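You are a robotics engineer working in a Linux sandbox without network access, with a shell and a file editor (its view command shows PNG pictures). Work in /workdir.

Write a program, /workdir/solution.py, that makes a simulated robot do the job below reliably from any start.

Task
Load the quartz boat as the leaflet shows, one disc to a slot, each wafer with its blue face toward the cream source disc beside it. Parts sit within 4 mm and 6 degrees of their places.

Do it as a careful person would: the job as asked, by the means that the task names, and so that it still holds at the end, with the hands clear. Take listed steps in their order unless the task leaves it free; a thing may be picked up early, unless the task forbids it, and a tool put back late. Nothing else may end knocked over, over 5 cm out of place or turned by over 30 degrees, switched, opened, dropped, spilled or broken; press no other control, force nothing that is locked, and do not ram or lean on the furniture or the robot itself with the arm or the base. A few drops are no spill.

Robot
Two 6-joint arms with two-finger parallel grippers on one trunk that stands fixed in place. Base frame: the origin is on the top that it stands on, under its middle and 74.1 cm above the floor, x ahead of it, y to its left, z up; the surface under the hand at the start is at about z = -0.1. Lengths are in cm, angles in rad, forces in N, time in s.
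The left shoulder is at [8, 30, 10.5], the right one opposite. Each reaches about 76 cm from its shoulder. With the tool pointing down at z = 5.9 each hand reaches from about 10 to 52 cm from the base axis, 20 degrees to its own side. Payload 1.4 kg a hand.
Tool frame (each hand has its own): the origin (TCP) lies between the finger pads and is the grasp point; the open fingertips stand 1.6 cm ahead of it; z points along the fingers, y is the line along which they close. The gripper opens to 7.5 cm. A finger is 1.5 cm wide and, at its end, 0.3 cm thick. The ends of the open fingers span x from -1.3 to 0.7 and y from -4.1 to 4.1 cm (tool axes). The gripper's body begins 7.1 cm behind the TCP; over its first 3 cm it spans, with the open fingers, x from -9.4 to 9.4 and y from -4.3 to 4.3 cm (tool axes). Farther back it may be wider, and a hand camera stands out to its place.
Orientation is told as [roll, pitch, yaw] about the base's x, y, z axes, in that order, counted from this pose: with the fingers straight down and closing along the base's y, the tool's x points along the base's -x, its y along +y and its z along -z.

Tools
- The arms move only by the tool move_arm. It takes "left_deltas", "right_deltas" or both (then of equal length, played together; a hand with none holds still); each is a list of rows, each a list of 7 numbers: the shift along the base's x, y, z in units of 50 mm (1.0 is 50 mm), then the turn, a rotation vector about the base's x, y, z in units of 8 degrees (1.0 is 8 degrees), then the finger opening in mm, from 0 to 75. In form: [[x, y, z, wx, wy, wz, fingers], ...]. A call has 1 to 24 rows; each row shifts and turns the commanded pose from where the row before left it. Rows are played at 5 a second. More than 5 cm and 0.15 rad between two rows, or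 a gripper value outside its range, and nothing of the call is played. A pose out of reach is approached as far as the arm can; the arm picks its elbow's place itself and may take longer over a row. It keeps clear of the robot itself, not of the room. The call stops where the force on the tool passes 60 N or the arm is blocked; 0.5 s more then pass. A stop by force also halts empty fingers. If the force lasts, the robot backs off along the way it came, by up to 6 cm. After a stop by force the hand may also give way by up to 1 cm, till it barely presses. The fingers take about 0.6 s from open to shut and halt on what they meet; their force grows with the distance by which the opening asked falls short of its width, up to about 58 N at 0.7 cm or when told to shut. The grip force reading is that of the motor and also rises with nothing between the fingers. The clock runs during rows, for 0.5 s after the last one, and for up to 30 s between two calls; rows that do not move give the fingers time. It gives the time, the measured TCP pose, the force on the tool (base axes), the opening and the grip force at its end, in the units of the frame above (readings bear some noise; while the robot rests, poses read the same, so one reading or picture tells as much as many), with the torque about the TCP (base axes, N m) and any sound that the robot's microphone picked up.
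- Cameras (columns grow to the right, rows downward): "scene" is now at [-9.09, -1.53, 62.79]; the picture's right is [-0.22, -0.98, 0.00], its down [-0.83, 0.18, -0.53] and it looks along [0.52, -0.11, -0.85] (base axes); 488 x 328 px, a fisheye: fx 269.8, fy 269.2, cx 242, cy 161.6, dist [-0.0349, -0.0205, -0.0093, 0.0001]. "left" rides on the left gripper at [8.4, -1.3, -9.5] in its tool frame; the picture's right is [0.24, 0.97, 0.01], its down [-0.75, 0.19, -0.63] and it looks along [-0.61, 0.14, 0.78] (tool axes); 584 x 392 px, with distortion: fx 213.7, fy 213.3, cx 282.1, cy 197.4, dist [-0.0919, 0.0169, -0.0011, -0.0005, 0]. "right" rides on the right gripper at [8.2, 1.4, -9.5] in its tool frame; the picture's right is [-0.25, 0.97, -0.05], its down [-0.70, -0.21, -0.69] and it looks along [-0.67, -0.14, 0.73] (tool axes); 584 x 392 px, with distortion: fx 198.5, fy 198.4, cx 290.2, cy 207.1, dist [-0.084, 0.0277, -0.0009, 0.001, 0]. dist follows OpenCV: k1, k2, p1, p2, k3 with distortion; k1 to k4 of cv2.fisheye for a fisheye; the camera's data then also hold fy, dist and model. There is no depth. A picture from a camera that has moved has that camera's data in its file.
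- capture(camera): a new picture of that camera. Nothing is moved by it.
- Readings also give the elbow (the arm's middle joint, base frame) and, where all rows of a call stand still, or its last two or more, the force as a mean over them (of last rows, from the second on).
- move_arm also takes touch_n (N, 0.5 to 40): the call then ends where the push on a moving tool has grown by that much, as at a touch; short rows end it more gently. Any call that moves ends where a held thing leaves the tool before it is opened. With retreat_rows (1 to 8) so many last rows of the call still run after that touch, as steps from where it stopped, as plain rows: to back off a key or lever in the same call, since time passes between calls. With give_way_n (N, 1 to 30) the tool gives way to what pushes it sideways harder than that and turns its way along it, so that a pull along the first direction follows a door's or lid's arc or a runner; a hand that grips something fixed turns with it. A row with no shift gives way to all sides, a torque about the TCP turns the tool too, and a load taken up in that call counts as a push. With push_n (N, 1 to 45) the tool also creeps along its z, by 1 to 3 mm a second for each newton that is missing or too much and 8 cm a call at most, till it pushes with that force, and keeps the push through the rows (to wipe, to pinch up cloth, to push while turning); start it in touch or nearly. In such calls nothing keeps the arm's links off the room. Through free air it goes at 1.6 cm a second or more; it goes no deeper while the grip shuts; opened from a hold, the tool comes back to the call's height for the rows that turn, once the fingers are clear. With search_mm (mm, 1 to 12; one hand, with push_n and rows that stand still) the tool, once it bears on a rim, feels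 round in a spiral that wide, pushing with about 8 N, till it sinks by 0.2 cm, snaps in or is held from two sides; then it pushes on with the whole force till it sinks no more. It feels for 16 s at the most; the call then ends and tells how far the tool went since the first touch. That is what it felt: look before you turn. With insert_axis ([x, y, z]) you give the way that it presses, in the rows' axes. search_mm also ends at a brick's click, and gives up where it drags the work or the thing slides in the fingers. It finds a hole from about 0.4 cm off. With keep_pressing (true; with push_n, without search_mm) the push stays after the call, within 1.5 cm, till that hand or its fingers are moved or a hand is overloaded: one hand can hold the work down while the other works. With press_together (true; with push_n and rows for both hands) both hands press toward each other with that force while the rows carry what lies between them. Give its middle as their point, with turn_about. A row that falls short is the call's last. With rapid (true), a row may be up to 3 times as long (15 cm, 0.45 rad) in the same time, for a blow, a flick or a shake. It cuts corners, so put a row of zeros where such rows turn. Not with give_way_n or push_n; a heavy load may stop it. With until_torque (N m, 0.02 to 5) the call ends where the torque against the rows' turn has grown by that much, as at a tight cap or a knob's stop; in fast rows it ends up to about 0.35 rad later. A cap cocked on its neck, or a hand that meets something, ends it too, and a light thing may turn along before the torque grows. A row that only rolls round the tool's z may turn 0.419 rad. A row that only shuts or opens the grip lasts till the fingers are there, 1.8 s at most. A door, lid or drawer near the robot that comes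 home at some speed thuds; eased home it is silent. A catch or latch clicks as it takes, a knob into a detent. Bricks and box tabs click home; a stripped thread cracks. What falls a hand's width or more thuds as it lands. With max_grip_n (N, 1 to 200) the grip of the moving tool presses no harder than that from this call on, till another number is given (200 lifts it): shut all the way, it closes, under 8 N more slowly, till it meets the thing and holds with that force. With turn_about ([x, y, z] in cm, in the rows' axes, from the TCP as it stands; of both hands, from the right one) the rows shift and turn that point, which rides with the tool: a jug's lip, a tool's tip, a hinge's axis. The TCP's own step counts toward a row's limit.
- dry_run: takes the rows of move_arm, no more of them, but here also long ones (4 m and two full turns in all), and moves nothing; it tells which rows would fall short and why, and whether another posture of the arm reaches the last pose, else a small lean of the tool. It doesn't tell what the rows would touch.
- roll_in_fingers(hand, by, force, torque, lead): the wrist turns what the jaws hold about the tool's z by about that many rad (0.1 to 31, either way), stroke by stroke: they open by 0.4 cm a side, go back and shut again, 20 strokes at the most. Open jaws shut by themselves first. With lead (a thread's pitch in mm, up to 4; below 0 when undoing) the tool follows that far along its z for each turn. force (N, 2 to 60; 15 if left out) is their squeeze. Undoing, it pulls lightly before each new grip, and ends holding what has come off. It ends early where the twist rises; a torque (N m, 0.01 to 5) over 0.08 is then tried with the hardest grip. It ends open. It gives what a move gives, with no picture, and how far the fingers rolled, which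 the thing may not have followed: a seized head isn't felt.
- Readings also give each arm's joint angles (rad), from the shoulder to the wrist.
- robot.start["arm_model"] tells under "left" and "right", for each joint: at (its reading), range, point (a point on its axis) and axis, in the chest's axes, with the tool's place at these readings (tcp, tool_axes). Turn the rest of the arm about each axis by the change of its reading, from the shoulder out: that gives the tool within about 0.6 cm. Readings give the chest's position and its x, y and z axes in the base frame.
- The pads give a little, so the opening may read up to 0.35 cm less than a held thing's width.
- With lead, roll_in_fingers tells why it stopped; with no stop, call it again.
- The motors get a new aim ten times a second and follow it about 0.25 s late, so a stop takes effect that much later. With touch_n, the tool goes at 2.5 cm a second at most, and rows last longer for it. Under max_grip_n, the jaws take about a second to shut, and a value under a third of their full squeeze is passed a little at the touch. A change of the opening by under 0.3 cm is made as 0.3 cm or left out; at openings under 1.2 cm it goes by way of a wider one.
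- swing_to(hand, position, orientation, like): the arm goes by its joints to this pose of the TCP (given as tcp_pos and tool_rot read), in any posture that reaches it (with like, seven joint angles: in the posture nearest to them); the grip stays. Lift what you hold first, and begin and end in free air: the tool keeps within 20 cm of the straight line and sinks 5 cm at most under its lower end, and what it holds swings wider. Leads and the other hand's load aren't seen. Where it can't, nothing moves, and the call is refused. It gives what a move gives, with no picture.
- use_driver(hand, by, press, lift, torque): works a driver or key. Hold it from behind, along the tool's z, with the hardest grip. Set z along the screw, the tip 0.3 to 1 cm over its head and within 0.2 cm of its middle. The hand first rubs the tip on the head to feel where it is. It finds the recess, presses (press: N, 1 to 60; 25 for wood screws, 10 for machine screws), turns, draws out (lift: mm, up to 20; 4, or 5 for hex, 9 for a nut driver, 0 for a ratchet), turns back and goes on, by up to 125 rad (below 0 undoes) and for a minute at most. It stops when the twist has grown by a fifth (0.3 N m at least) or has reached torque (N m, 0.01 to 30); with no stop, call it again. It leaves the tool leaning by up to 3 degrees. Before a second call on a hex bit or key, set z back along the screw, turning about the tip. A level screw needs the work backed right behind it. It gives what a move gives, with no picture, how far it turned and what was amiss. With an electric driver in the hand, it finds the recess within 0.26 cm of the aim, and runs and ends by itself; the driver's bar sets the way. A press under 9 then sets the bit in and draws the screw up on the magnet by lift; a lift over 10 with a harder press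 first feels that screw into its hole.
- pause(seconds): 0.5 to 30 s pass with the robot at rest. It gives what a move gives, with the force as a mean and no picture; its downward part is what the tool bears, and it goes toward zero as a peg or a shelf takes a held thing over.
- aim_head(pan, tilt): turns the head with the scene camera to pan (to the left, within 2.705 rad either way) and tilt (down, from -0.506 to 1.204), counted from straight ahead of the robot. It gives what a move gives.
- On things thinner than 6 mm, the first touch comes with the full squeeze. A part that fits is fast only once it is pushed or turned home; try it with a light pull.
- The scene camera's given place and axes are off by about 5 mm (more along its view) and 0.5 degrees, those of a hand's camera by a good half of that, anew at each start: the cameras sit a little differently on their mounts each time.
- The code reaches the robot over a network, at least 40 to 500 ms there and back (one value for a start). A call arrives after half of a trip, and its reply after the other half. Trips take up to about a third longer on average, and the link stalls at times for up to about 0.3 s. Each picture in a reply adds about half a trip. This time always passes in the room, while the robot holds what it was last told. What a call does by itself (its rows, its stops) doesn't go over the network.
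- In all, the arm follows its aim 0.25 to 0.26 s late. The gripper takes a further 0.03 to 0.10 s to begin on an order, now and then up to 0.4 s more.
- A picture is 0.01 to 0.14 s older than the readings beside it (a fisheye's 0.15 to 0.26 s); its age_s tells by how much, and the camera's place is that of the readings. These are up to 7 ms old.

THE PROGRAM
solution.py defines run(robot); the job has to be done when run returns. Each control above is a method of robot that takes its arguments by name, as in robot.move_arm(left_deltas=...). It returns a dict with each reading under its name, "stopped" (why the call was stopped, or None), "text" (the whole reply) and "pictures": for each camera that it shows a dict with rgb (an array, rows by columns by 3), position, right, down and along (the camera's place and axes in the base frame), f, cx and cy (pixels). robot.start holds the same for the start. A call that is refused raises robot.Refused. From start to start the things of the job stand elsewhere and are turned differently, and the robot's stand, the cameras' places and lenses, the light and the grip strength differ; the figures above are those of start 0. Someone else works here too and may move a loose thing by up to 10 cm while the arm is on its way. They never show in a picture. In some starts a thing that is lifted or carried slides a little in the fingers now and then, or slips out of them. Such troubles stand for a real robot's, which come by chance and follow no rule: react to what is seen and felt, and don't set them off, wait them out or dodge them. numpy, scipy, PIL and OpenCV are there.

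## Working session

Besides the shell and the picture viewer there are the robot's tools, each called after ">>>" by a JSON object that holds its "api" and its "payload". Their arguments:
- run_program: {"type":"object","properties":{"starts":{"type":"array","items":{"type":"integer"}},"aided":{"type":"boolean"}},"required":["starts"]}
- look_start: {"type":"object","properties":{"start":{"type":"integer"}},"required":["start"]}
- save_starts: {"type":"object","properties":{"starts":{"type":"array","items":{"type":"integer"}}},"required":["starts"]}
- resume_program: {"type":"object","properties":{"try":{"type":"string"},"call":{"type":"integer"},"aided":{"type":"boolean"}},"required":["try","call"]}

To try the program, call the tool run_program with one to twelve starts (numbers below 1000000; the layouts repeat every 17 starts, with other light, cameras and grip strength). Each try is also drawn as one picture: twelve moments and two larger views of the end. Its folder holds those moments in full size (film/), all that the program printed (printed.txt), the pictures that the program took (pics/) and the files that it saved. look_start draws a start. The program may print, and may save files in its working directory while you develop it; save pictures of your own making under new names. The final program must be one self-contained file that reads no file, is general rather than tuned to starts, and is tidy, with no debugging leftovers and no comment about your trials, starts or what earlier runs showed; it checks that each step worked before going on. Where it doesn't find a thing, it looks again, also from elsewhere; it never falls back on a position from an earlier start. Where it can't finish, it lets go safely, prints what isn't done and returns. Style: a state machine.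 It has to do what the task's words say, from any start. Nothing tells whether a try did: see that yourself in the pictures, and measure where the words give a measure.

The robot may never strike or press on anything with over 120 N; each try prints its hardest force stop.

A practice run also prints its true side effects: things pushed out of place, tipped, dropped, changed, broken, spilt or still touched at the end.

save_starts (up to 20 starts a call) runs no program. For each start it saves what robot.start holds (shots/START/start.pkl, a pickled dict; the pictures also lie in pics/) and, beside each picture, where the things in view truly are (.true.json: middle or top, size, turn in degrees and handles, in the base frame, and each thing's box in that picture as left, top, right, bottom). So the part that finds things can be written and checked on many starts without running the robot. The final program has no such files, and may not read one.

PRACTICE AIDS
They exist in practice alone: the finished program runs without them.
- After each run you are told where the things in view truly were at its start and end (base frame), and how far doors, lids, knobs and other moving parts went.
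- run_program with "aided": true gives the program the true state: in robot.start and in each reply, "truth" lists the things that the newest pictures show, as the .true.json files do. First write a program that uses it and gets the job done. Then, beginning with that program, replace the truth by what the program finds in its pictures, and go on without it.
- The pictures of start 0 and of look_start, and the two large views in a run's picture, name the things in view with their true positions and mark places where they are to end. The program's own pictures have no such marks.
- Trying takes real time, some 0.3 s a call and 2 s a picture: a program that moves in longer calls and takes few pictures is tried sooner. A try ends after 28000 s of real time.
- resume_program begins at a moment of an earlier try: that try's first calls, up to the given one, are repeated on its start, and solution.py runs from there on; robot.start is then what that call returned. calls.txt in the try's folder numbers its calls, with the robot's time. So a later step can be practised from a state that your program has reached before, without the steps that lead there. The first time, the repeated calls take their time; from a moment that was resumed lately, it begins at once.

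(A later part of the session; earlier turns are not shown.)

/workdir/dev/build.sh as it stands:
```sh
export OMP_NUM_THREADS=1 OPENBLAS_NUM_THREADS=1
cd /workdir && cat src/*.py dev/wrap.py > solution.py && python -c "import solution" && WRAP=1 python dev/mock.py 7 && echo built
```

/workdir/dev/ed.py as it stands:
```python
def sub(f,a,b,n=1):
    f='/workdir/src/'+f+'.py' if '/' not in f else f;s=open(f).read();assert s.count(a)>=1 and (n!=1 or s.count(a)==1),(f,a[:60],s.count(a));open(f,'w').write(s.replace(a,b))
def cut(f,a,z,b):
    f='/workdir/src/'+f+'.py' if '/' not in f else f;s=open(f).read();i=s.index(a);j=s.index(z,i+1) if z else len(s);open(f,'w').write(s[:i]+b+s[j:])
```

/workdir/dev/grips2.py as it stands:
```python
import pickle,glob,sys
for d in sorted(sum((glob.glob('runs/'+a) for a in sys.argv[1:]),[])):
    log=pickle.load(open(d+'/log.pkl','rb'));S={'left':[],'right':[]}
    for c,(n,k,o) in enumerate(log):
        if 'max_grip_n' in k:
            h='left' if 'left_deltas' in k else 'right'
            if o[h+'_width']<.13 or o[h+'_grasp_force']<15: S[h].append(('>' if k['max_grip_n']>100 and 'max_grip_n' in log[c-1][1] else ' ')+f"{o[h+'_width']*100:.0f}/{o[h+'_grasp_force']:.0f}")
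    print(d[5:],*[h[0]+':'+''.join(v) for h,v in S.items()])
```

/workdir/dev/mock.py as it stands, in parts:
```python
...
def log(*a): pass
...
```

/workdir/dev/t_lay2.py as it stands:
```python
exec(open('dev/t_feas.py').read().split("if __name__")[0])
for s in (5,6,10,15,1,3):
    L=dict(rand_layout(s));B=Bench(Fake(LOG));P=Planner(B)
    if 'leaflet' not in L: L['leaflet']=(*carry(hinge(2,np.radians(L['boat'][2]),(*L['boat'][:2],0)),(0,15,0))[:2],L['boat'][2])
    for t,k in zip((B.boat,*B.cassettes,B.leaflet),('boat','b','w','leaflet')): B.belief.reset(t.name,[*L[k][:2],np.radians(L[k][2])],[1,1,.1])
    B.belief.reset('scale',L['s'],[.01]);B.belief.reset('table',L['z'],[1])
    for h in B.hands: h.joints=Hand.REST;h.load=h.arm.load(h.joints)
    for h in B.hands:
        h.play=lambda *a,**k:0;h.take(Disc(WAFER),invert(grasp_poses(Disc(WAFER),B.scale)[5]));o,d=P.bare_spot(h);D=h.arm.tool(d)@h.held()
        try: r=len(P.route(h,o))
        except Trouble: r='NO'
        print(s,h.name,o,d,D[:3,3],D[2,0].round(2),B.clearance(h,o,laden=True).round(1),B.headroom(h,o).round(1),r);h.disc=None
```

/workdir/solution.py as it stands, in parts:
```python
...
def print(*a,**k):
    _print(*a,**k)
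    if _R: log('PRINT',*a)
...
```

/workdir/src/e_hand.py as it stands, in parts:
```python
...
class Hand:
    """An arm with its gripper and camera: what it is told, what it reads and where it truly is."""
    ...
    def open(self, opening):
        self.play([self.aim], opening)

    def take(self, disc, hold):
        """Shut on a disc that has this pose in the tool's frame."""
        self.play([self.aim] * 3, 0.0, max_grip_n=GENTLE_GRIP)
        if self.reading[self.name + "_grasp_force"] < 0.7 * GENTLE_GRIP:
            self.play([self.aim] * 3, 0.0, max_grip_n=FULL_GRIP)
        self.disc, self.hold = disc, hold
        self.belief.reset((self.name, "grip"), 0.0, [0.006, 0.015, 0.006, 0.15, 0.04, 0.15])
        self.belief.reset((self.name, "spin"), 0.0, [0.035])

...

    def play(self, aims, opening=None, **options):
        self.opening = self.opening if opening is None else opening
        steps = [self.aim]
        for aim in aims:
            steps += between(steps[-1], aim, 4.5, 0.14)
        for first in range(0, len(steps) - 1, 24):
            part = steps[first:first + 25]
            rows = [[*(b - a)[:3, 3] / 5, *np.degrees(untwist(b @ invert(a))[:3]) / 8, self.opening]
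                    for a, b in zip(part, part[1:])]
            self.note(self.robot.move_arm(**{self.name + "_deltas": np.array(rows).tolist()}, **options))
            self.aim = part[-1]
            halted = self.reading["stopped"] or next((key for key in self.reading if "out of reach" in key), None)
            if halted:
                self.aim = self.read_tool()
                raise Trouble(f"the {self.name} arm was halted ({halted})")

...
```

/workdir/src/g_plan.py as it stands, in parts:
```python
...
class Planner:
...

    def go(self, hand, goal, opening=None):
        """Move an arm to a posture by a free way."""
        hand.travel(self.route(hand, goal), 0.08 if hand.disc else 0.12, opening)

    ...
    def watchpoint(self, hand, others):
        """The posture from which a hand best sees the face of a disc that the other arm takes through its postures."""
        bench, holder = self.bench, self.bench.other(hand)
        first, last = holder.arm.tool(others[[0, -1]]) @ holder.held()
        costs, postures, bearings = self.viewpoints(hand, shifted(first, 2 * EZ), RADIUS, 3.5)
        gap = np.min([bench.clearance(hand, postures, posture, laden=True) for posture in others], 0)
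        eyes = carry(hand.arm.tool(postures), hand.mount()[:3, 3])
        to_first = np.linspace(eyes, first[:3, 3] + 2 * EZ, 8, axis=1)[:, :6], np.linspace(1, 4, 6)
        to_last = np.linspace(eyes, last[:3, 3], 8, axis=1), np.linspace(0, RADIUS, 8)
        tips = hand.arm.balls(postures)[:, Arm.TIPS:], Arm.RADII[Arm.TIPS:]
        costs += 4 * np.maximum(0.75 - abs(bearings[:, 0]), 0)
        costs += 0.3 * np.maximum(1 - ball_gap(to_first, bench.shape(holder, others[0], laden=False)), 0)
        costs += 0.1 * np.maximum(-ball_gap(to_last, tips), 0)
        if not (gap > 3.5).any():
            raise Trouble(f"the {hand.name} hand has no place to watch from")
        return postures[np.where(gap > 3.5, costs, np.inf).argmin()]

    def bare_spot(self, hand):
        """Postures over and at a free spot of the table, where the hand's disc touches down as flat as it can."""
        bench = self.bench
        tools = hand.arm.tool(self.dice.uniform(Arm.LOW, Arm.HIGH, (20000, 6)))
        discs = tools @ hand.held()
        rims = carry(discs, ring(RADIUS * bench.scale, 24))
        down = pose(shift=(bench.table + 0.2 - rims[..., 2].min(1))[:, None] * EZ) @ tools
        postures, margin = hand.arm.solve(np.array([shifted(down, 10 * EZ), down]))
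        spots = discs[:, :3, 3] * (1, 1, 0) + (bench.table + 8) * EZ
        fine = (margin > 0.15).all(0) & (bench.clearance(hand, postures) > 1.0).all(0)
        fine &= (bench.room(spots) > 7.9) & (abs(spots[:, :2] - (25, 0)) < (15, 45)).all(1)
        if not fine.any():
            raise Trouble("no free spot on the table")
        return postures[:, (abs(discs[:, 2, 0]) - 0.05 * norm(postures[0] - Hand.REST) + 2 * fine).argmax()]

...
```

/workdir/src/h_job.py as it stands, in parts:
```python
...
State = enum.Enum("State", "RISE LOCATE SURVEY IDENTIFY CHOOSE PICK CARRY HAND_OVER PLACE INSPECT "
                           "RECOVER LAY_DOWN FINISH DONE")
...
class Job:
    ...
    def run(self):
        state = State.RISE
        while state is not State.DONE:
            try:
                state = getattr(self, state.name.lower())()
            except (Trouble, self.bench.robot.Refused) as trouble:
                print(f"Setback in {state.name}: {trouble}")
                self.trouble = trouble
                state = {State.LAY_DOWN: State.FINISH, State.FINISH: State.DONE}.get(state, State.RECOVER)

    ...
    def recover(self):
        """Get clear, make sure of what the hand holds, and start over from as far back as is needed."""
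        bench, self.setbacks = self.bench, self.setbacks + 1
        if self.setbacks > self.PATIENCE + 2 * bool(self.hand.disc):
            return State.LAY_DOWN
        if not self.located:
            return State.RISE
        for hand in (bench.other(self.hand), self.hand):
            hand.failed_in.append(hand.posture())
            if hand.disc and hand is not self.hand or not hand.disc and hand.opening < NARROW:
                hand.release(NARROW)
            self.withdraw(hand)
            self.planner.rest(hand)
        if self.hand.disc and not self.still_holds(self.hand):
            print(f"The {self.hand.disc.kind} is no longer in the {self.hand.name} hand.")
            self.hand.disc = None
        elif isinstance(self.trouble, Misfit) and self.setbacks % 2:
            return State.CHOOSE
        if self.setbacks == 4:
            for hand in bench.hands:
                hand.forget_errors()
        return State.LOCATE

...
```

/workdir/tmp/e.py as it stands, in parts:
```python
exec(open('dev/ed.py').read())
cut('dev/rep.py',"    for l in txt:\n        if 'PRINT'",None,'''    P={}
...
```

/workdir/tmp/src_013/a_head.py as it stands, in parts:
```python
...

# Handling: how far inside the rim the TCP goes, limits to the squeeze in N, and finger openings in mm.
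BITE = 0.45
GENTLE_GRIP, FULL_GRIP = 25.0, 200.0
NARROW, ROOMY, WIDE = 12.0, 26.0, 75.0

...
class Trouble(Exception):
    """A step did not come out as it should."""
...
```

```bash
cd /workdir && export OMP_NUM_THREADS=1 OPENBLAS_NUM_THREADS=1 && python - <<'E'
exec(open('dev/ed.py').read())
sub('a_head','''# Handling: how far inside the rim the TCP goes, limits to the squeeze in N, and finger openings in mm.
BITE = 0.45
GENTLE_GRIP, FULL_GRIP = 25.0, 200.0
NARROW, ROOMY, WIDE = 12.0, 26.0, 75.0''','''# Handling: how far inside the rim the TCP goes, and finger openings in mm.
BITE = 0.45
SHUT, NARROW, ROOMY, WIDE = 0.0, 12.0, 26.0, 75.0''')
cut('e_hand','        self.play([self.aim] * 3, 0.0, max_grip_n=GENTLE','        self.disc, self.hold = disc','''        self.play([self.aim] * 3, SHUT)
''')
sub('e_hand','opening=None, **options):','opening=None):')
sub('e_hand','.tolist()}, **options))','.tolist()}))')
sub('g_plan','''        if not (gap > 3.5).any():
            raise Trouble(f"the {hand.name} hand has no place to watch from")
        return postures[np.where(gap > 3.5, costs, np.inf).argmin()]''','''        return postures[np.where(gap > 3.5, costs, np.inf).argmin()] if (gap > 3.5).any() else Hand.REST''')
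sub('g_plan','(abs(spots[:, :2] - (25, 0)) < (15, 45))','(abs(spots[:, :2] - (25, 0.65 * hand.arm.base[1])) < (15, 27))')
sub('h_job','''{State.LAY_DOWN: State.FINISH, State.FINISH: State.DONE}.get(state, State.RECOVER)''','''State.DONE if state is State.FINISH else State.RECOVER''')
sub('h_job','''            return State.LAY_DOWN
''','''            return State.LAY_DOWN if self.setbacks <= self.PATIENCE + 5 else State.FINISH
''')
sub('dev/grips2.py',"if 'max_grip_n' in k:","if any(len(v)==3 and not any(map(lambda x:abs(x)>1e-9,sum(v,[]))) for a,v in k.items() if 'deltas' in a):")
sub('dev/grips2.py',"('>' if k['max_grip_n']>100 and 'max_grip_n' in log[c-1][1] else ' ')","' '")
E
python dev/t_lay2.py | sed 's/.*\] \[//'; sh dev/build.sh
```

```text
12.31 -6.8   1.87] -0.84 4.1 -0.9 1
17.78  1.24  1.45] 0.89 5.8 -1.0 1
12.29 -6.88  1.93] -0.84 4.1 -1.1 1
12.77 -2.28  2.05] 0.82 4.2 -1.2 1
12.3  -6.83  2.49] -0.84 4.2 -1.0 1
 32.35 -35.87   2.98] -0.76 5.9 -1.0 1
12.27 -6.94  2.67] -0.84 4.2 -1.3 1
12.76 -2.22  2.79] 0.82 4.2 -1.3 3
32.57 20.93  2.39] -0.75 5.4 -1.2 1
 27.01 -38.12   2.49] -0.74 6.2 -1.2 1
18.84 12.46  3.18] 0.63 5.6 -0.9 3
 36.63 -34.43   1.8 ] -0.87 7.8 -1.1 1
The boat is loaded as the leaflet shows.
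built
```

```bash
cd /workdir && ls && ls runs | tail -20 && wc -l src/*.py solution.py && cat dev/build.sh && python -c "import ast;ast.parse(open('solution.py').read());print('ok')" && grep -n "inject" solution.py | head
```

```text
dev
pics
runs
shots
solution.py
src
start0
tmp
013_start35
013_start36
013_start37
013_start38
013_start39
013_start47
013_start62
014_start3
015_start34
015_start35
015_start36
015_start37
016_start10
016_start15
016_start5
016_start6
017_start10
017_start15
017_start5
017_start7
   139 src/a_head.py
   202 src/b_things.py
   122 src/c_view.py
   166 src/d_fit.py
   234 src/e_hand.py
   222 src/f_bench.py
   213 src/g_plan.py
   381 src/h_job.py
  1748 solution.py
  3427 total
export OMP_NUM_THREADS=1 OPENBLAS_NUM_THREADS=1
cd /workdir && cat src/*.py dev/wrap.py > solution.py && python -c "import solution" && WRAP=1 python dev/mock.py 7 && echo built
ok
```

>>> {"api": "run_program", "payload": {"starts": [5,47,38,34], "aided": true}}

```text
start 5: the program ran to its end; ended at 1156 s after 597 calls; force stops 0; side effects: none; picture: runs/018_start5/film.png
truly, at the start (base frame, cm): carbide baffle middle [30.1, -37.7, 5.0], turned -35.0 degrees; device wafer middle [36.8, 26.3, 4.9], turned 21.0 degrees; source disc middle [31.3, -36.0, 5.0], turned -35.0 degrees; device wafer middle [36.1, 28.3, 4.9], turned 21.0 degrees; device wafer middle [35.4, 30.2, 4.9], turned 21.0 degrees; source disc middle [32.4, -34.3, 5.0], turned -35.0 degrees; device wafer middle [34.6, 32.1, 4.9], turned 21.0 degrees; device wafer middle [33.9, 34.1, 4.9], turned 21.0 degrees; source disc middle [33.6, -32.6, 5.0], turned -35.0 degrees; device wafer middle [33.2, 36.0, 4.9], turned 21.0 degrees; carbide baffle middle [34.8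, -30.9, 5.0], turned -35.0 degrees; transfer cassette middle [35.0, 31.1, 1.4], turned -69.0 degrees; transfer cassette middle [32.4, -34.3, 1.4], turned -125.0 degrees; quartz boat middle [36.3, -4.2, 2.2], turned -93.0 degrees; leaflet middle [63.1, 0.3, 11.6], turned -82.0 degrees; wafer carrier middle [65.9, -60.2, -0.2], turned -90.0 degrees
truly, at the end (base frame, cm): carbide baffle middle [36.9, 7.7, 5.8], turned -2.0 degrees; device wafer middle [36.1, -10.9, 5.7], turned 178.0 degrees; source disc middle [36.4, -2.6, 5.8], turned -2.0 degrees; device wafer middle [36.3, -4.8, 5.7], turned 178.0 degrees; device wafer middle [36.6, 1.5, 5.7], turned 177.0 degrees; source disc middle [36.7, 3.6, 5.8], turned -2.0 degrees; device wafer middle [36.5, -0.6, 5.7], turned -3.0 degrees; device wafer middle [36.2, -6.8, 5.7], turned -2.0 degrees; source disc middle [36.2, -8.9, 5.8], turned -2.0 degrees; device wafer middle [36.8, 5.6, 5.7], turned -2.0 degrees; carbide baffle middle [36.0, -13.1, 5.8], turned -2.0 degrees; transfer cassette middle [35.0, 31.1, 1.4], turned -70.0 degrees; transfer cassette middle [32.4, -34.3, 1.4], turned -125.0 degrees
The boat is loaded as the leaflet shows.

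start 47: the program ran to its end; ended at 1165 s after 638 calls; force stops 0; side effects: none; picture: runs/018_start47/film.png
truly, at the start (base frame, cm): carbide baffle middle [32.8, -42.6, 5.8], turned -2.0 degrees; device wafer middle [40.7, 12.2, 5.7], turned 3.0 degrees; source disc middle [32.8, -40.5, 5.8], turned -2.0 degrees; device wafer middle [40.6, 14.3, 5.7], turned 3.0 degrees; device wafer middle [40.5, 16.3, 5.7], turned 3.0 degrees; source disc middle [32.9, -38.5, 5.8], turned -2.0 degrees; device wafer middle [40.4, 18.4, 5.7], turned 3.0 degrees; device wafer middle [40.3, 20.4, 5.7], turned 3.0 degrees; source disc middle [33.0, -36.4, 5.8], turned -2.0 degrees; device wafer middle [40.2, 22.5, 5.7], turned 3.0 degrees; carbide baffle middle [33.1, -34.3, 5.8], turned -2.0 degrees; transfer cassette middle [32.9, -38.5, 2.2], turned -92.0 degrees; transfer cassette middle [40.4, 17.3, 2.2], turned -87.0 degrees; quartz boat middle [28.6, -9.5, 3.0], turned -105.0 degrees; leaflet middle [56.3, -4.2, 12.5], turned -110.0 degrees; swab tub middle [77.7, 39.0, 6.3], turned -153.0 degrees
truly, at the end (base frame, cm): carbide baffle middle [31.7, 2.1, 6.6], turned 169.0 degrees; device wafer middle [27.0, -15.9, 6.5], turned 166.0 degrees; source disc middle [29.1, -7.9, 6.6], turned 167.0 degrees; device wafer middle [30.1, -3.9, 6.5], turned 166.0 degrees; device wafer middle [28.5, -9.9, 6.5], turned 165.0 degrees; source disc middle [27.5, -13.9, 6.6], turned 162.0 degrees; device wafer middle [28.0, -11.9, 6.5], turned -14.0 degrees; device wafer middle [29.6, -5.9, 6.5], turned -14.0 degrees; source disc middle [30.6, -2.0, 6.6], turned 162.0 degrees; device wafer middle [31.1, 0.1, 6.5], turned -14.0 degrees; carbide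 baffle middle [26.5, -17.9, 6.6], turned 175.0 degrees; transfer cassette middle [32.9, -38.4, 2.2], turned -92.0 degrees
The boat is loaded as the leaflet shows.

start 38: the program ran to its end; ended at 1330 s after 597 calls; force stops 0; side effects: none; picture: runs/018_start38/film.png
truly, at the start (base frame, cm): 
truly, at the end (base frame, cm): carbide baffle middle [37.2, 12.7, 6.4], turned -2.0 degrees; device wafer middle [37.0, 6.3, 6.3], turned 178.0 degrees; source disc middle [37.1, 8.5, 6.5], turned -2.0 degrees; device wafer middle [37.1, 10.6, 6.3], turned -2.0 degrees; device wafer middle [36.9, 4.3, 6.3], turned -2.0 degrees; source disc middle [36.8, 2.2, 6.4], turned -2.0 degrees; device wafer middle [36.6, -6.3, 6.3], turned 178.0 degrees; device wafer middle [36.8, 0.0, 6.3], turned 178.0 degrees; source disc middle [36.6, -4.1, 6.5], turned -2.0 degrees; device wafer middle [36.7, -2.0, 6.3], turned -2.0 degrees; carbide baffle middle [36.5, -8.3, 6.5], turned -2.0 degrees; transfer cassette middle [35.7, -24.1, 2.0], turned -70.0 degrees; transfer cassette middle [26.2, 30.2, 2.0], turned -123.0 degrees
The boat is loaded as the leaflet shows.

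start 34: the program ran to its end; ended at 1193 s after 651 calls; force stops 0; side effects: none; picture: runs/018_start34/film.png
truly, at the start (base frame, cm): carbide baffle middle [40.7, -38.0, 5.9], turned 48.0 degrees; device wafer middle [27.1, 18.6, 5.8], turned -1.0 degrees; source disc middle [39.2, -36.6, 5.9], turned 48.0 degrees; device wafer middle [27.1, 20.7, 5.8], turned -1.0 degrees; device wafer middle [27.2, 22.8, 5.8], turned -1.0 degrees; source disc middle [37.6, -35.2, 5.9], turned 48.0 degrees; device wafer middle [27.2, 24.8, 5.8], turned -1.0 degrees; device wafer middle [27.3, 26.9, 5.8], turned -1.0 degrees; source disc middle [36.0, -33.8, 5.9], turned 48.0 degrees; device wafer middle [27.3, 29.0, 5.8], turned -1.0 degrees; carbide baffle middle [34.5, -32.4, 5.9], turned 48.0 degrees; transfer cassette middle [37.6, -35.2, 2.3], turned -42.0 degrees; transfer cassette middle [27.2, 23.8, 2.3], turned -91.0 degrees; quartz boat middle [36.6, -7.4, 3.0], turned -79.0 degrees; leaflet middle [62.8, -12.9, 12.8], turned -80.0 degrees; swab tub middle [60.4, 57.4, 6.4], turned -137.0 degrees
truly, at the end (base frame, cm): carbide baffle middle [38.3, -16.1, 6.7], turned 11.0 degrees; device wafer middle [37.1, -9.9, 6.6], turned 11.0 degrees; source disc middle [36.3, -5.8, 6.7], turned 11.0 degrees; device wafer middle [35.9, -3.7, 6.6], turned 11.0 degrees; device wafer middle [34.7, 2.4, 6.6], turned 11.0 degrees; source disc middle [35.1, 0.3, 6.7], turned -169.0 degrees; device wafer middle [35.5, -1.7, 6.6], turned -169.0 degrees; device wafer middle [37.9, -14.0, 6.6], turned -169.0 degrees; source disc middle [37.5, -12.0, 6.7], turned -169.0 degrees; device wafer middle [36.7, -7.8, 6.6], turned -169.0 degrees; carbide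 baffle middle [34.2, 4.5, 6.7], turned -165.0 degrees; transfer cassette middle [37.6, -35.2, 2.3], turned -42.0 degrees; transfer cassette middle [27.2, 23.8, 2.3], turned -91.0 degrees
The boat is loaded as the leaflet shows.
```

```bash
cd /workdir && export OMP_NUM_THREADS=1 OPENBLAS_NUM_THREADS=1 && python dev/grips2.py '018*' 2>&1 | tail -30; python dev/rep.py '018*' 2>&1 | tail -80
```

```text
018_start34 l: 0/58 0/57 0/58 0/58 0/58 0/58 0/58 0/57 0/58 r: 8/58 8/58 10/58 0/58 0/58 0/58
018_start38 l: 0/57 2/57 0/57 0/57 0/57 2/57 0/56 r: 10/57 10/57 10/57 2/57 0/57 2/57
018_start47 l: 0/56 0/59 0/59 0/58 0/58 0/59 r: 10/58 10/60 10/59 0/59 0/59 0/59
018_start5 l: 0/54 0/57 0/56 0/57 0/57 2/57 r: 11/57 11/57 11/57 0/57 2/57 0/56
018_start34 OK err [0.08 0.1  0.03] tilt 0 spin [1, 2, 1, 0, 1, 0] racktilt 0 lag (1.05, 4, 586) F 12 calls 652
   low: hand.own.D .51@325 | jumps: 274.oth.D 278.oth.D
018_start38 OK err [0.09 0.06 0.05] tilt 1 spin [1, 1, 1, 1, 1, 1] racktilt 0 lag (0.69, 2, 569) F 11 calls 598
   low: pick.own.D .58@299 hand.own.D .55@454 | jumps:
018_start47 OK err [0.08 0.14 0.02] tilt 1 spin [2, 4, 3, 1, 1, 1] racktilt 0 lag (0.51, 4, 471) F 8 calls 639
   low: pick.own .44@470,.54@259,.55@479 pick.own.D .59@482 plac.oth.D .55@177 hand.own.D .56@488 | jumps: 606.oth.D
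018_start5 OK err [0.1  0.11 0.02] tilt 1 spin [3, 1, 4, 3, 1, 1] racktilt 0 lag (0.83, 2, 571) F 9 calls 598
   low: plac.own.D .37@167,.43@89 | jumps: 427.oth.D 562.oth.D
```

```bash
cd /workdir && cat src/a_head.py src/b_things.py
```

```text
"""Load the quartz diffusion boat as its leaflet shows.

Lengths are in cm and angles in rad; poses are 4 x 4 matrices. A rack (the boat
or a cassette) has its origin at the centre of the disc in its middle, x along
its rods and z up. A disc has x along its normal (out of a wafer's blue face)
and z toward a wafer's flat.
"""
import copy
import enum
import itertools
from dataclasses import dataclass

import cv2
import numpy as np
from scipy.optimize import linear_sum_assignment
from scipy.spatial.transform import Rotation

SOURCE, WAFER, BAFFLE = "source disc", "wafer", "baffle"
LEAFLET_SLOTS = (BAFFLE, WAFER, SOURCE, WAFER, WAFER, SOURCE, WAFER, WAFER, SOURCE, WAFER, BAFFLE)
LEAFLET_STEPS = (SOURCE, WAFER, BAFFLE)

# Nominal sizes of discs and racks; all of them share one scale, which is measured.
RADIUS = 5.0
FLAT = 4.73
THICKNESS = {SOURCE: 0.22, WAFER: 0.1, BAFFLE: 0.3}
PITCH = 2.2
ROD = 0.6
RODS = np.array([[-4.91, -1.96], [-2.215, -4.72], [2.215, -4.72], [4.91, -1.96]])
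STRUT = 0.428
OVERHANG = 1.5
FOOT = 6.41
PLATE = 0.8

# Handling: how far inside the rim the TCP goes, and finger openings in mm.
BITE = 0.45
SHUT, NARROW, ROOMY, WIDE = 0.0, 12.0, 26.0, 75.0

# Shares of white, black and blue in a rough drawing.
BARE, WHITE, BLACK, DIM, BLUE = (0, 0, 0), (1, 0, 0), (0, 1, 0), (0, 0.5, 0), (0, 0.7, 1)

EX, EY, EZ = np.eye(3)
TOOL_DOWN = np.diag([-1.0, 1.0, -1.0])


class Trouble(Exception):
    """A step did not come out as it should."""


class Misfit(Trouble):
    """A hand or a disc did not get to its goal, though all things were seen where they were expected."""


# ---------------------------------------------------------------- geometry

def pose(rotation=None, shift=(0.0, 0.0, 0.0)):
    shift = np.asarray(shift, float)
    rotation = np.eye(3) if rotation is None else rotation
    out = np.zeros(np.broadcast_shapes(rotation.shape[:-2], shift.shape[:-1]) + (4, 4))
    out[..., :3, :3], out[..., :3, 3], out[..., 3, 3] = rotation, shift, 1.0
    return out


def turn(vector):
    return cv2.Rodrigues(np.array(vector, float))[0]


def twist(step):
    """Pose of a rotation vector followed by a shift."""
    return pose(turn(step[:3]), step[3:6])


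def untwist(frame):
    return np.r_[Rotation.from_matrix(frame[:3, :3]).as_rotvec(), frame[:3, 3]]


def invert(frame):
    return np.linalg.inv(frame)


def carry(frame, points):
    points = np.asarray(points, float)
    shift = frame[..., :3, 3] if points.ndim == 1 else frame[..., None, :3, 3]
    return points @ np.swapaxes(frame[..., :3, :3], -1, -2) + shift


def shifted(frame, shift):
    return pose(shift=shift) @ frame


def norm(vectors):
    return np.sqrt(dot(vectors, vectors))


def dot(a, b):
    return np.einsum("...i,...i->...", a, b)


def unit(vectors):
    return vectors / (norm(vectors)[..., None] + 1e-12)


def between(start, end, reach=3.0, sweep=0.12):
    """Poses on the straight way from start (left out) to end."""
    spin = Rotation.from_matrix(end[:3, :3] @ start[:3, :3].T).as_rotvec()
    shift = end[:3, 3] - start[:3, 3]
    count = int(max(1, np.ceil(norm(shift) / reach), np.ceil(norm(spin) / sweep)))
    return [pose(turn(spin * t) @ start[:3, :3], start[:3, 3] + shift * t)
            for t in np.arange(1, count + 1) / count]


def hinge(axis, angle, shift=(0.0, 0.0, 0.0)):
    """Poses turned by the given angles about axis 0, 1 or 2."""
    angle = np.asarray(angle, float)
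    rotation = np.zeros(angle.shape + (3, 3))
    i, j = (axis + 1) % 3, (axis + 2) % 3
    rotation[..., axis, axis] = 1.0
    rotation[..., i, i] = rotation[..., j, j] = np.cos(angle)
    rotation[..., j, i], rotation[..., i, j] = np.sin(angle), -np.sin(angle)
    return pose(rotation, shift)


def box_distance(*excess):
    """Signed distance to a box, from how far a point lies beyond each pair of faces."""
    return np.sqrt(sum(np.maximum(part, 0.0) ** 2 for part in excess)) + np.minimum(np.max(excess, 0), 0.0)


def ball_gap(first, second):
    """Least gap between two sets of balls, each given as centres and radii."""
    (a, a_radii), (b, b_radii) = first, second
    squares = dot(a, a)[..., None] + dot(b, b)[..., None, :] - 2 * a @ np.swapaxes(b, -1, -2)
    return (np.sqrt(np.maximum(squares, 0.0)) - a_radii[:, None] - b_radii).min((-2, -1))


def ring(radius, count):
    """Points on a circle about the x axis."""
    angle = np.arange(count) * 2 * np.pi / count
    return radius * np.stack([0 * angle, np.sin(angle), np.cos(angle)], -1)


# ---------------------------------------------------------------- the things

# A mark is a spot on an outline: a step down in the thing's tone, such a step that shade may reverse,
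# a step of any colour, or the notch of a groove.
EDGE, SHADED, CHANGE, NOTCH = range(4)
MARK = np.dtype([("point", float, 3), ("normal", float, 3), ("along", float, 3), ("kind", int), ("slot", int)])
BRIGHT, BLUISH = np.full(3, 1 / 3), np.array([-0.8, 0.0, 0.8])


def make_marks(points, normals, along, kind, slot=-1):
    marks = np.zeros(len(points), MARK)
    for name, values in zip(MARK.names, (points, normals, along, kind, slot)):
        marks[name] = values
    return marks


def plane_depth(eye, points, planes):
    """How far from eye the sight lines through points meet discs that are centred on the x axis."""
    sight = unit(points - eye)[:, None]
    depth = (planes - eye[0]) / (sight[..., 0] + 1e-9)
    met = (depth > 0) & (norm(eye[1:] + depth[..., None] * sight[..., 1:]) < RADIUS)
    return np.where(met, depth, np.inf).min(1, initial=np.inf)


@dataclass(eq=False)
class Disc:
    """A disc; facing, spin and lean tell how it stands in its slot."""
    kind: str
    facing: int = 1
    spin: float = 0.0
    lean: float = 0.0
    tone = BRIGHT

    def stance(self):
        return hinge(0, self.spin) @ hinge(2, 0.0 if self.facing > 0 else np.pi)

    def radius(self, angle):
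        """Distance from the centre to the rim, at an angle from the disc's z."""
        flat = FLAT if self.kind == WAFER else RADIUS
        return np.minimum(RADIUS, flat / np.maximum(np.cos(angle), 0.1))

    def marks(self, eye, spacing=0.014):
        """Marks along the rim's outline, evenly spaced as seen from eye, and some where rim and face meet."""
        radial = ring(1.0, 720)
        radius = self.radius(np.arccos(radial[:, 2]))[:, None]
        points, normals = radial * radius, np.where(radius < RADIUS, EZ, radial)
        arcs = norm(np.diff(unit(points - eye), axis=0))
        chosen = np.unique(np.cumsum(arcs + 0.3 * arcs.mean()) // spacing, return_index=True)[1]
        points, normals = points[chosen], normals[chosen]
        face = EX * np.sign(eye[0]) * THICKNESS[self.kind] / 2
        marks = make_marks(points + face, normals, np.cross(normals, EX), CHANGE)
        near = dot(normals, eye - points) > 0
        inner = marks[near][::3]
        marks["point"][near] -= 2 * face
        return np.concatenate([marks, inner])


class Rack:
    """Four grooved rods between two end frames, and the discs that stand in them."""

    def __init__(self, name, kinds, tone=BRIGHT, stand=0.0):
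        self.name, self.tone, self.stand = name, tone, stand
        self.discs = [kind and Disc(kind) for kind in kinds]
        self.slot_x = (np.arange(len(kinds)) - (len(kinds) - 1) / 2) * PITCH
        self.end = end = self.slot_x[-1] + OVERHANG
        rods = [(-end, *rod, end, *rod, ROD) for rod in RODS]
        struts = [(x, *a, x, *b, STRUT) for x in (-end, end) for a, b in zip(RODS, RODS[1:])]
        feet = [(x, -4.3, 0.55 - FOOT, x, 4.3, 0.55 - FOOT, 0.7) for x in (0.3 - end, end - 0.3)]
        self.bars = np.array(rods + struts + feet)
        self.spots = np.array(
            [(x + side, *rod, *EX, ROD, EDGE) for x in self.slot_x for side in (-0.75, 0.75) for rod in RODS]
            + [(x, *rod, *EX, ROD - 0.09, NOTCH) for x in self.slot_x for rod in RODS]
            + [(*(bar[:3] + t * (bar[3:6] - bar[:3])), *unit(bar[3:6] - bar[:3]), STRUT, EDGE)
               for bar in np.array(struts) for t in (0.3, 0.43, 0.57, 0.7)])

    def filled(self):
        return [slot for slot, disc in enumerate(self.discs) if disc]

    def kinds(self):
        return [disc and disc.kind for disc in self.discs]

    def seat(self, slot, disc):
        """Pose of a disc that stands in a slot, leaning about its foot."""
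        foot = EZ * RODS[1, 1]
        return hinge(1, disc.lean, EX * self.slot_x[slot] + foot) @ pose(shift=-foot) @ disc.stance()

    def marks(self, eye):
        rims = [self.rim_marks(eye, slot, self.discs[slot]) for slot in self.filled()]
        return np.concatenate([self.bar_marks(eye), *rims])

    def bar_marks(self, eye):
        """Marks where sight lines graze the bars, with nothing of the rack behind them."""
        spots, side = np.vstack([self.spots] * 2), np.repeat([1.0, -1.0], len(self.spots))[:, None]
        centre, along, radius = spots[:, :3], spots[:, 3:6], spots[:, 6:7]
        sight = eye - centre
        sight -= along * dot(sight, along)[:, None]
        graze = np.minimum(radius / norm(sight)[:, None], 0.99)
        normals = unit(sight) * graze + np.cross(along, unit(sight)) * side * np.sqrt(1 - graze ** 2)
        points = centre + normals * radius
        free = np.isinf(self.bar_depth(eye, points + 0.15 * normals))
        free &= np.isinf(self.bar_depth(eye, points + 0.3 * normals))
        behind = self.disc_depth(eye, points, slack=0.4)
        taken = np.isin(centre[:, 0], self.slot_x[self.filled()]) & (dot(normals, centre) < 0)
        free &= np.where(spots[:, 7] == NOTCH, np.isinf(behind) & ~taken, behind > norm(points - eye))
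        shaded = (spots[:, 7] == EDGE) & (normals[:, 2] < -0.3)
        return make_marks(points, normals, along, np.where(shaded, SHADED, spots[:, 7]))[free]

    def rim_marks(self, eye, slot, disc):
        """Marks on the part of a standing disc's rim that is in sight."""
        seat = self.seat(slot, disc)
        own = disc.marks(carry(invert(seat), eye), 0.035)
        marks = make_marks(carry(seat, own["point"]), own["normal"] @ seat[:3, :3].T,
                           own["along"] @ seat[:3, :3].T, own["kind"], slot)
        return marks[self.in_sight(eye, marks["point"], slot)]

    def in_sight(self, eye, points, slot):
        """Which points on the disc in a slot are hidden neither by bars nor by other discs."""
        return np.minimum(self.bar_depth(eye, points), self.disc_depth(eye, points, slot)) > norm(points - eye)

    def bar_depth(self, eye, points):
        """How far from eye the sight line through each point meets a bar."""
        sight = unit(points - eye)[:, None]
        start, span = self.bars[:, :3] - eye, self.bars[:, 3:6] - self.bars[:, :3]
        start_off, span_off = (v - sight * dot(sight, v)[..., None] for v in (start, span))
        share = np.clip(-dot(start_off, span_off) / (dot(span_off, span_off) + 1e-9), 0, 1)[..., None]
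        met = norm(start_off + share * span_off) < self.bars[:, 6]
        return np.where(met, dot(start + share * span, sight) - self.bars[:, 6], np.inf).min(1)

    def disc_depth(self, eye, points, skip=None, slack=0.25):
        """How far from eye the sight line through each point meets a standing disc."""
        return plane_depth(eye, points, np.array([self.slot_x[slot] + side * slack for slot in self.filled()
                                                  if slot != skip for side in (-1, 0, 1)]))

    def strokes(self, eye):
        """Corners, tint and line width of a rough drawing, from back to front."""
        tint = BLUE if self.tone is BLUISH else WHITE
        if self.stand:
            yield [(x * (self.end + 2.2), y * 6.6, -FOOT) for x, y in ((1, 1), (1, -1), (-1, -1), (-1, 1))], BLACK, 0
        for bar in self.bars:
            yield bar[:6].reshape(2, 3), tint, 1.6 * bar[6]
        # Wafers mirror the table, and look dark only in a row.
        tints = {SOURCE: DIM, BAFFLE: BLACK, WAFER: BLACK if len(self.filled()) > 2 else BARE}
        for slot in sorted(self.filled(), key=lambda slot: -abs(self.slot_x[slot] - eye[0])):
            yield ring(RADIUS, 16) + EX * self.slot_x[slot], tints[self.discs[slot].kind], 0
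        yield self.bars[3 if eye[1] > 0 else 0, :6].reshape(2, 3), tint, 2 * ROD


@dataclass
class DiscAtRack:
    """A disc with its pose in a rack, which may hide part of it."""
    disc: Disc
    rack: Rack
    frame: np.ndarray
    slot: int = None
    tone = BRIGHT

    def marks(self, eye):
        marks = self.disc.marks(eye)
        return marks[self.rack.in_sight(carry(self.frame, eye), carry(self.frame, marks["point"]), self.slot)]

    def rivals(self, eye):
        """Short stretches of the outlines that show behind the disc and might be taken for its rim."""
        marks = self.rack.marks(carry(self.frame, eye))
        stretches = carry(invert(self.frame), marks["point"][:, None] + marks["along"][:, None] * [[-0.4], [0.4]])
        middle = stretches.mean(1)
        return stretches[(middle[:, 0] * np.sign(eye[0]) < -0.5) & np.isinf(plane_depth(eye, middle, np.zeros(1)))]


class Leaflet:
    """The board behind the boat: x runs along its foot, and it leans back toward y."""
    name, stand, end, height, slope = "leaflet", -FOOT, 21.5, 28.0, 0.36

    def strokes(self, eye):
        yield [(x * (self.end + 2), y, 0) for x, y in ((1, -4), (1, 5), (-1, 5), (-1, -4))], BARE, 0
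        yield [(x * self.end, z * self.slope, z) for x, z in ((1, 0), (1, 4), (-1, 4), (-1, 0))], WHITE, 0


class Fingers:
    """The two fingers at an opening, in the tool's frame."""
    tone = -BRIGHT
    # Corners of one finger's cross sections from the tip back, y counted from its pad.
    SECTIONS = np.array([[(-0.65, 0.01, 1.42), (0.57, 0.01, 1.42), (0.57, 0.28, 1.42), (-0.65, 0.23, 1.42)],
                         [(-2.87, 0.08, -1.21), (0.54, 0.08, -1.21), (0.54, 0.75, -1.21), (-2.87, 0.4, -1.21)],
                         [(-6.38, 0.33, -5.02), (0.56, 0.33, -5.02), (0.56, 2.33, -5.02), (-6.38, 2.1, -5.02)]])

    def __init__(self, width):
        self.sections = np.array([(self.SECTIONS + EY * width / 2) * (1, side, 1) for side in (1, -1)])

    def pieces(self):
        return [finger[i:i + 2].reshape(-1, 3) for finger in self.sections for i in (0, 1)]

    def marks(self, eye):
        front, back = self.sections[:, :-1], self.sections[:, 1:]
        middle = (front + back) / 2
        outward = middle - middle.mean(2, keepdims=True)
        normals = unit(np.cross(back - front, middle - eye))
        normals *= np.sign(dot(normals, outward))[..., None]
        outermost = (dot(normals[:, :, :, None], middle[:, :, None] - middle[:, :, :, None]) < 1e-6).all(-1)
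        return np.concatenate([make_marks((front + t * (back - front))[outermost], normals[outermost],
                                          unit(back - front)[outermost], EDGE) for t in np.linspace(0.1, 0.8, 8)])
```

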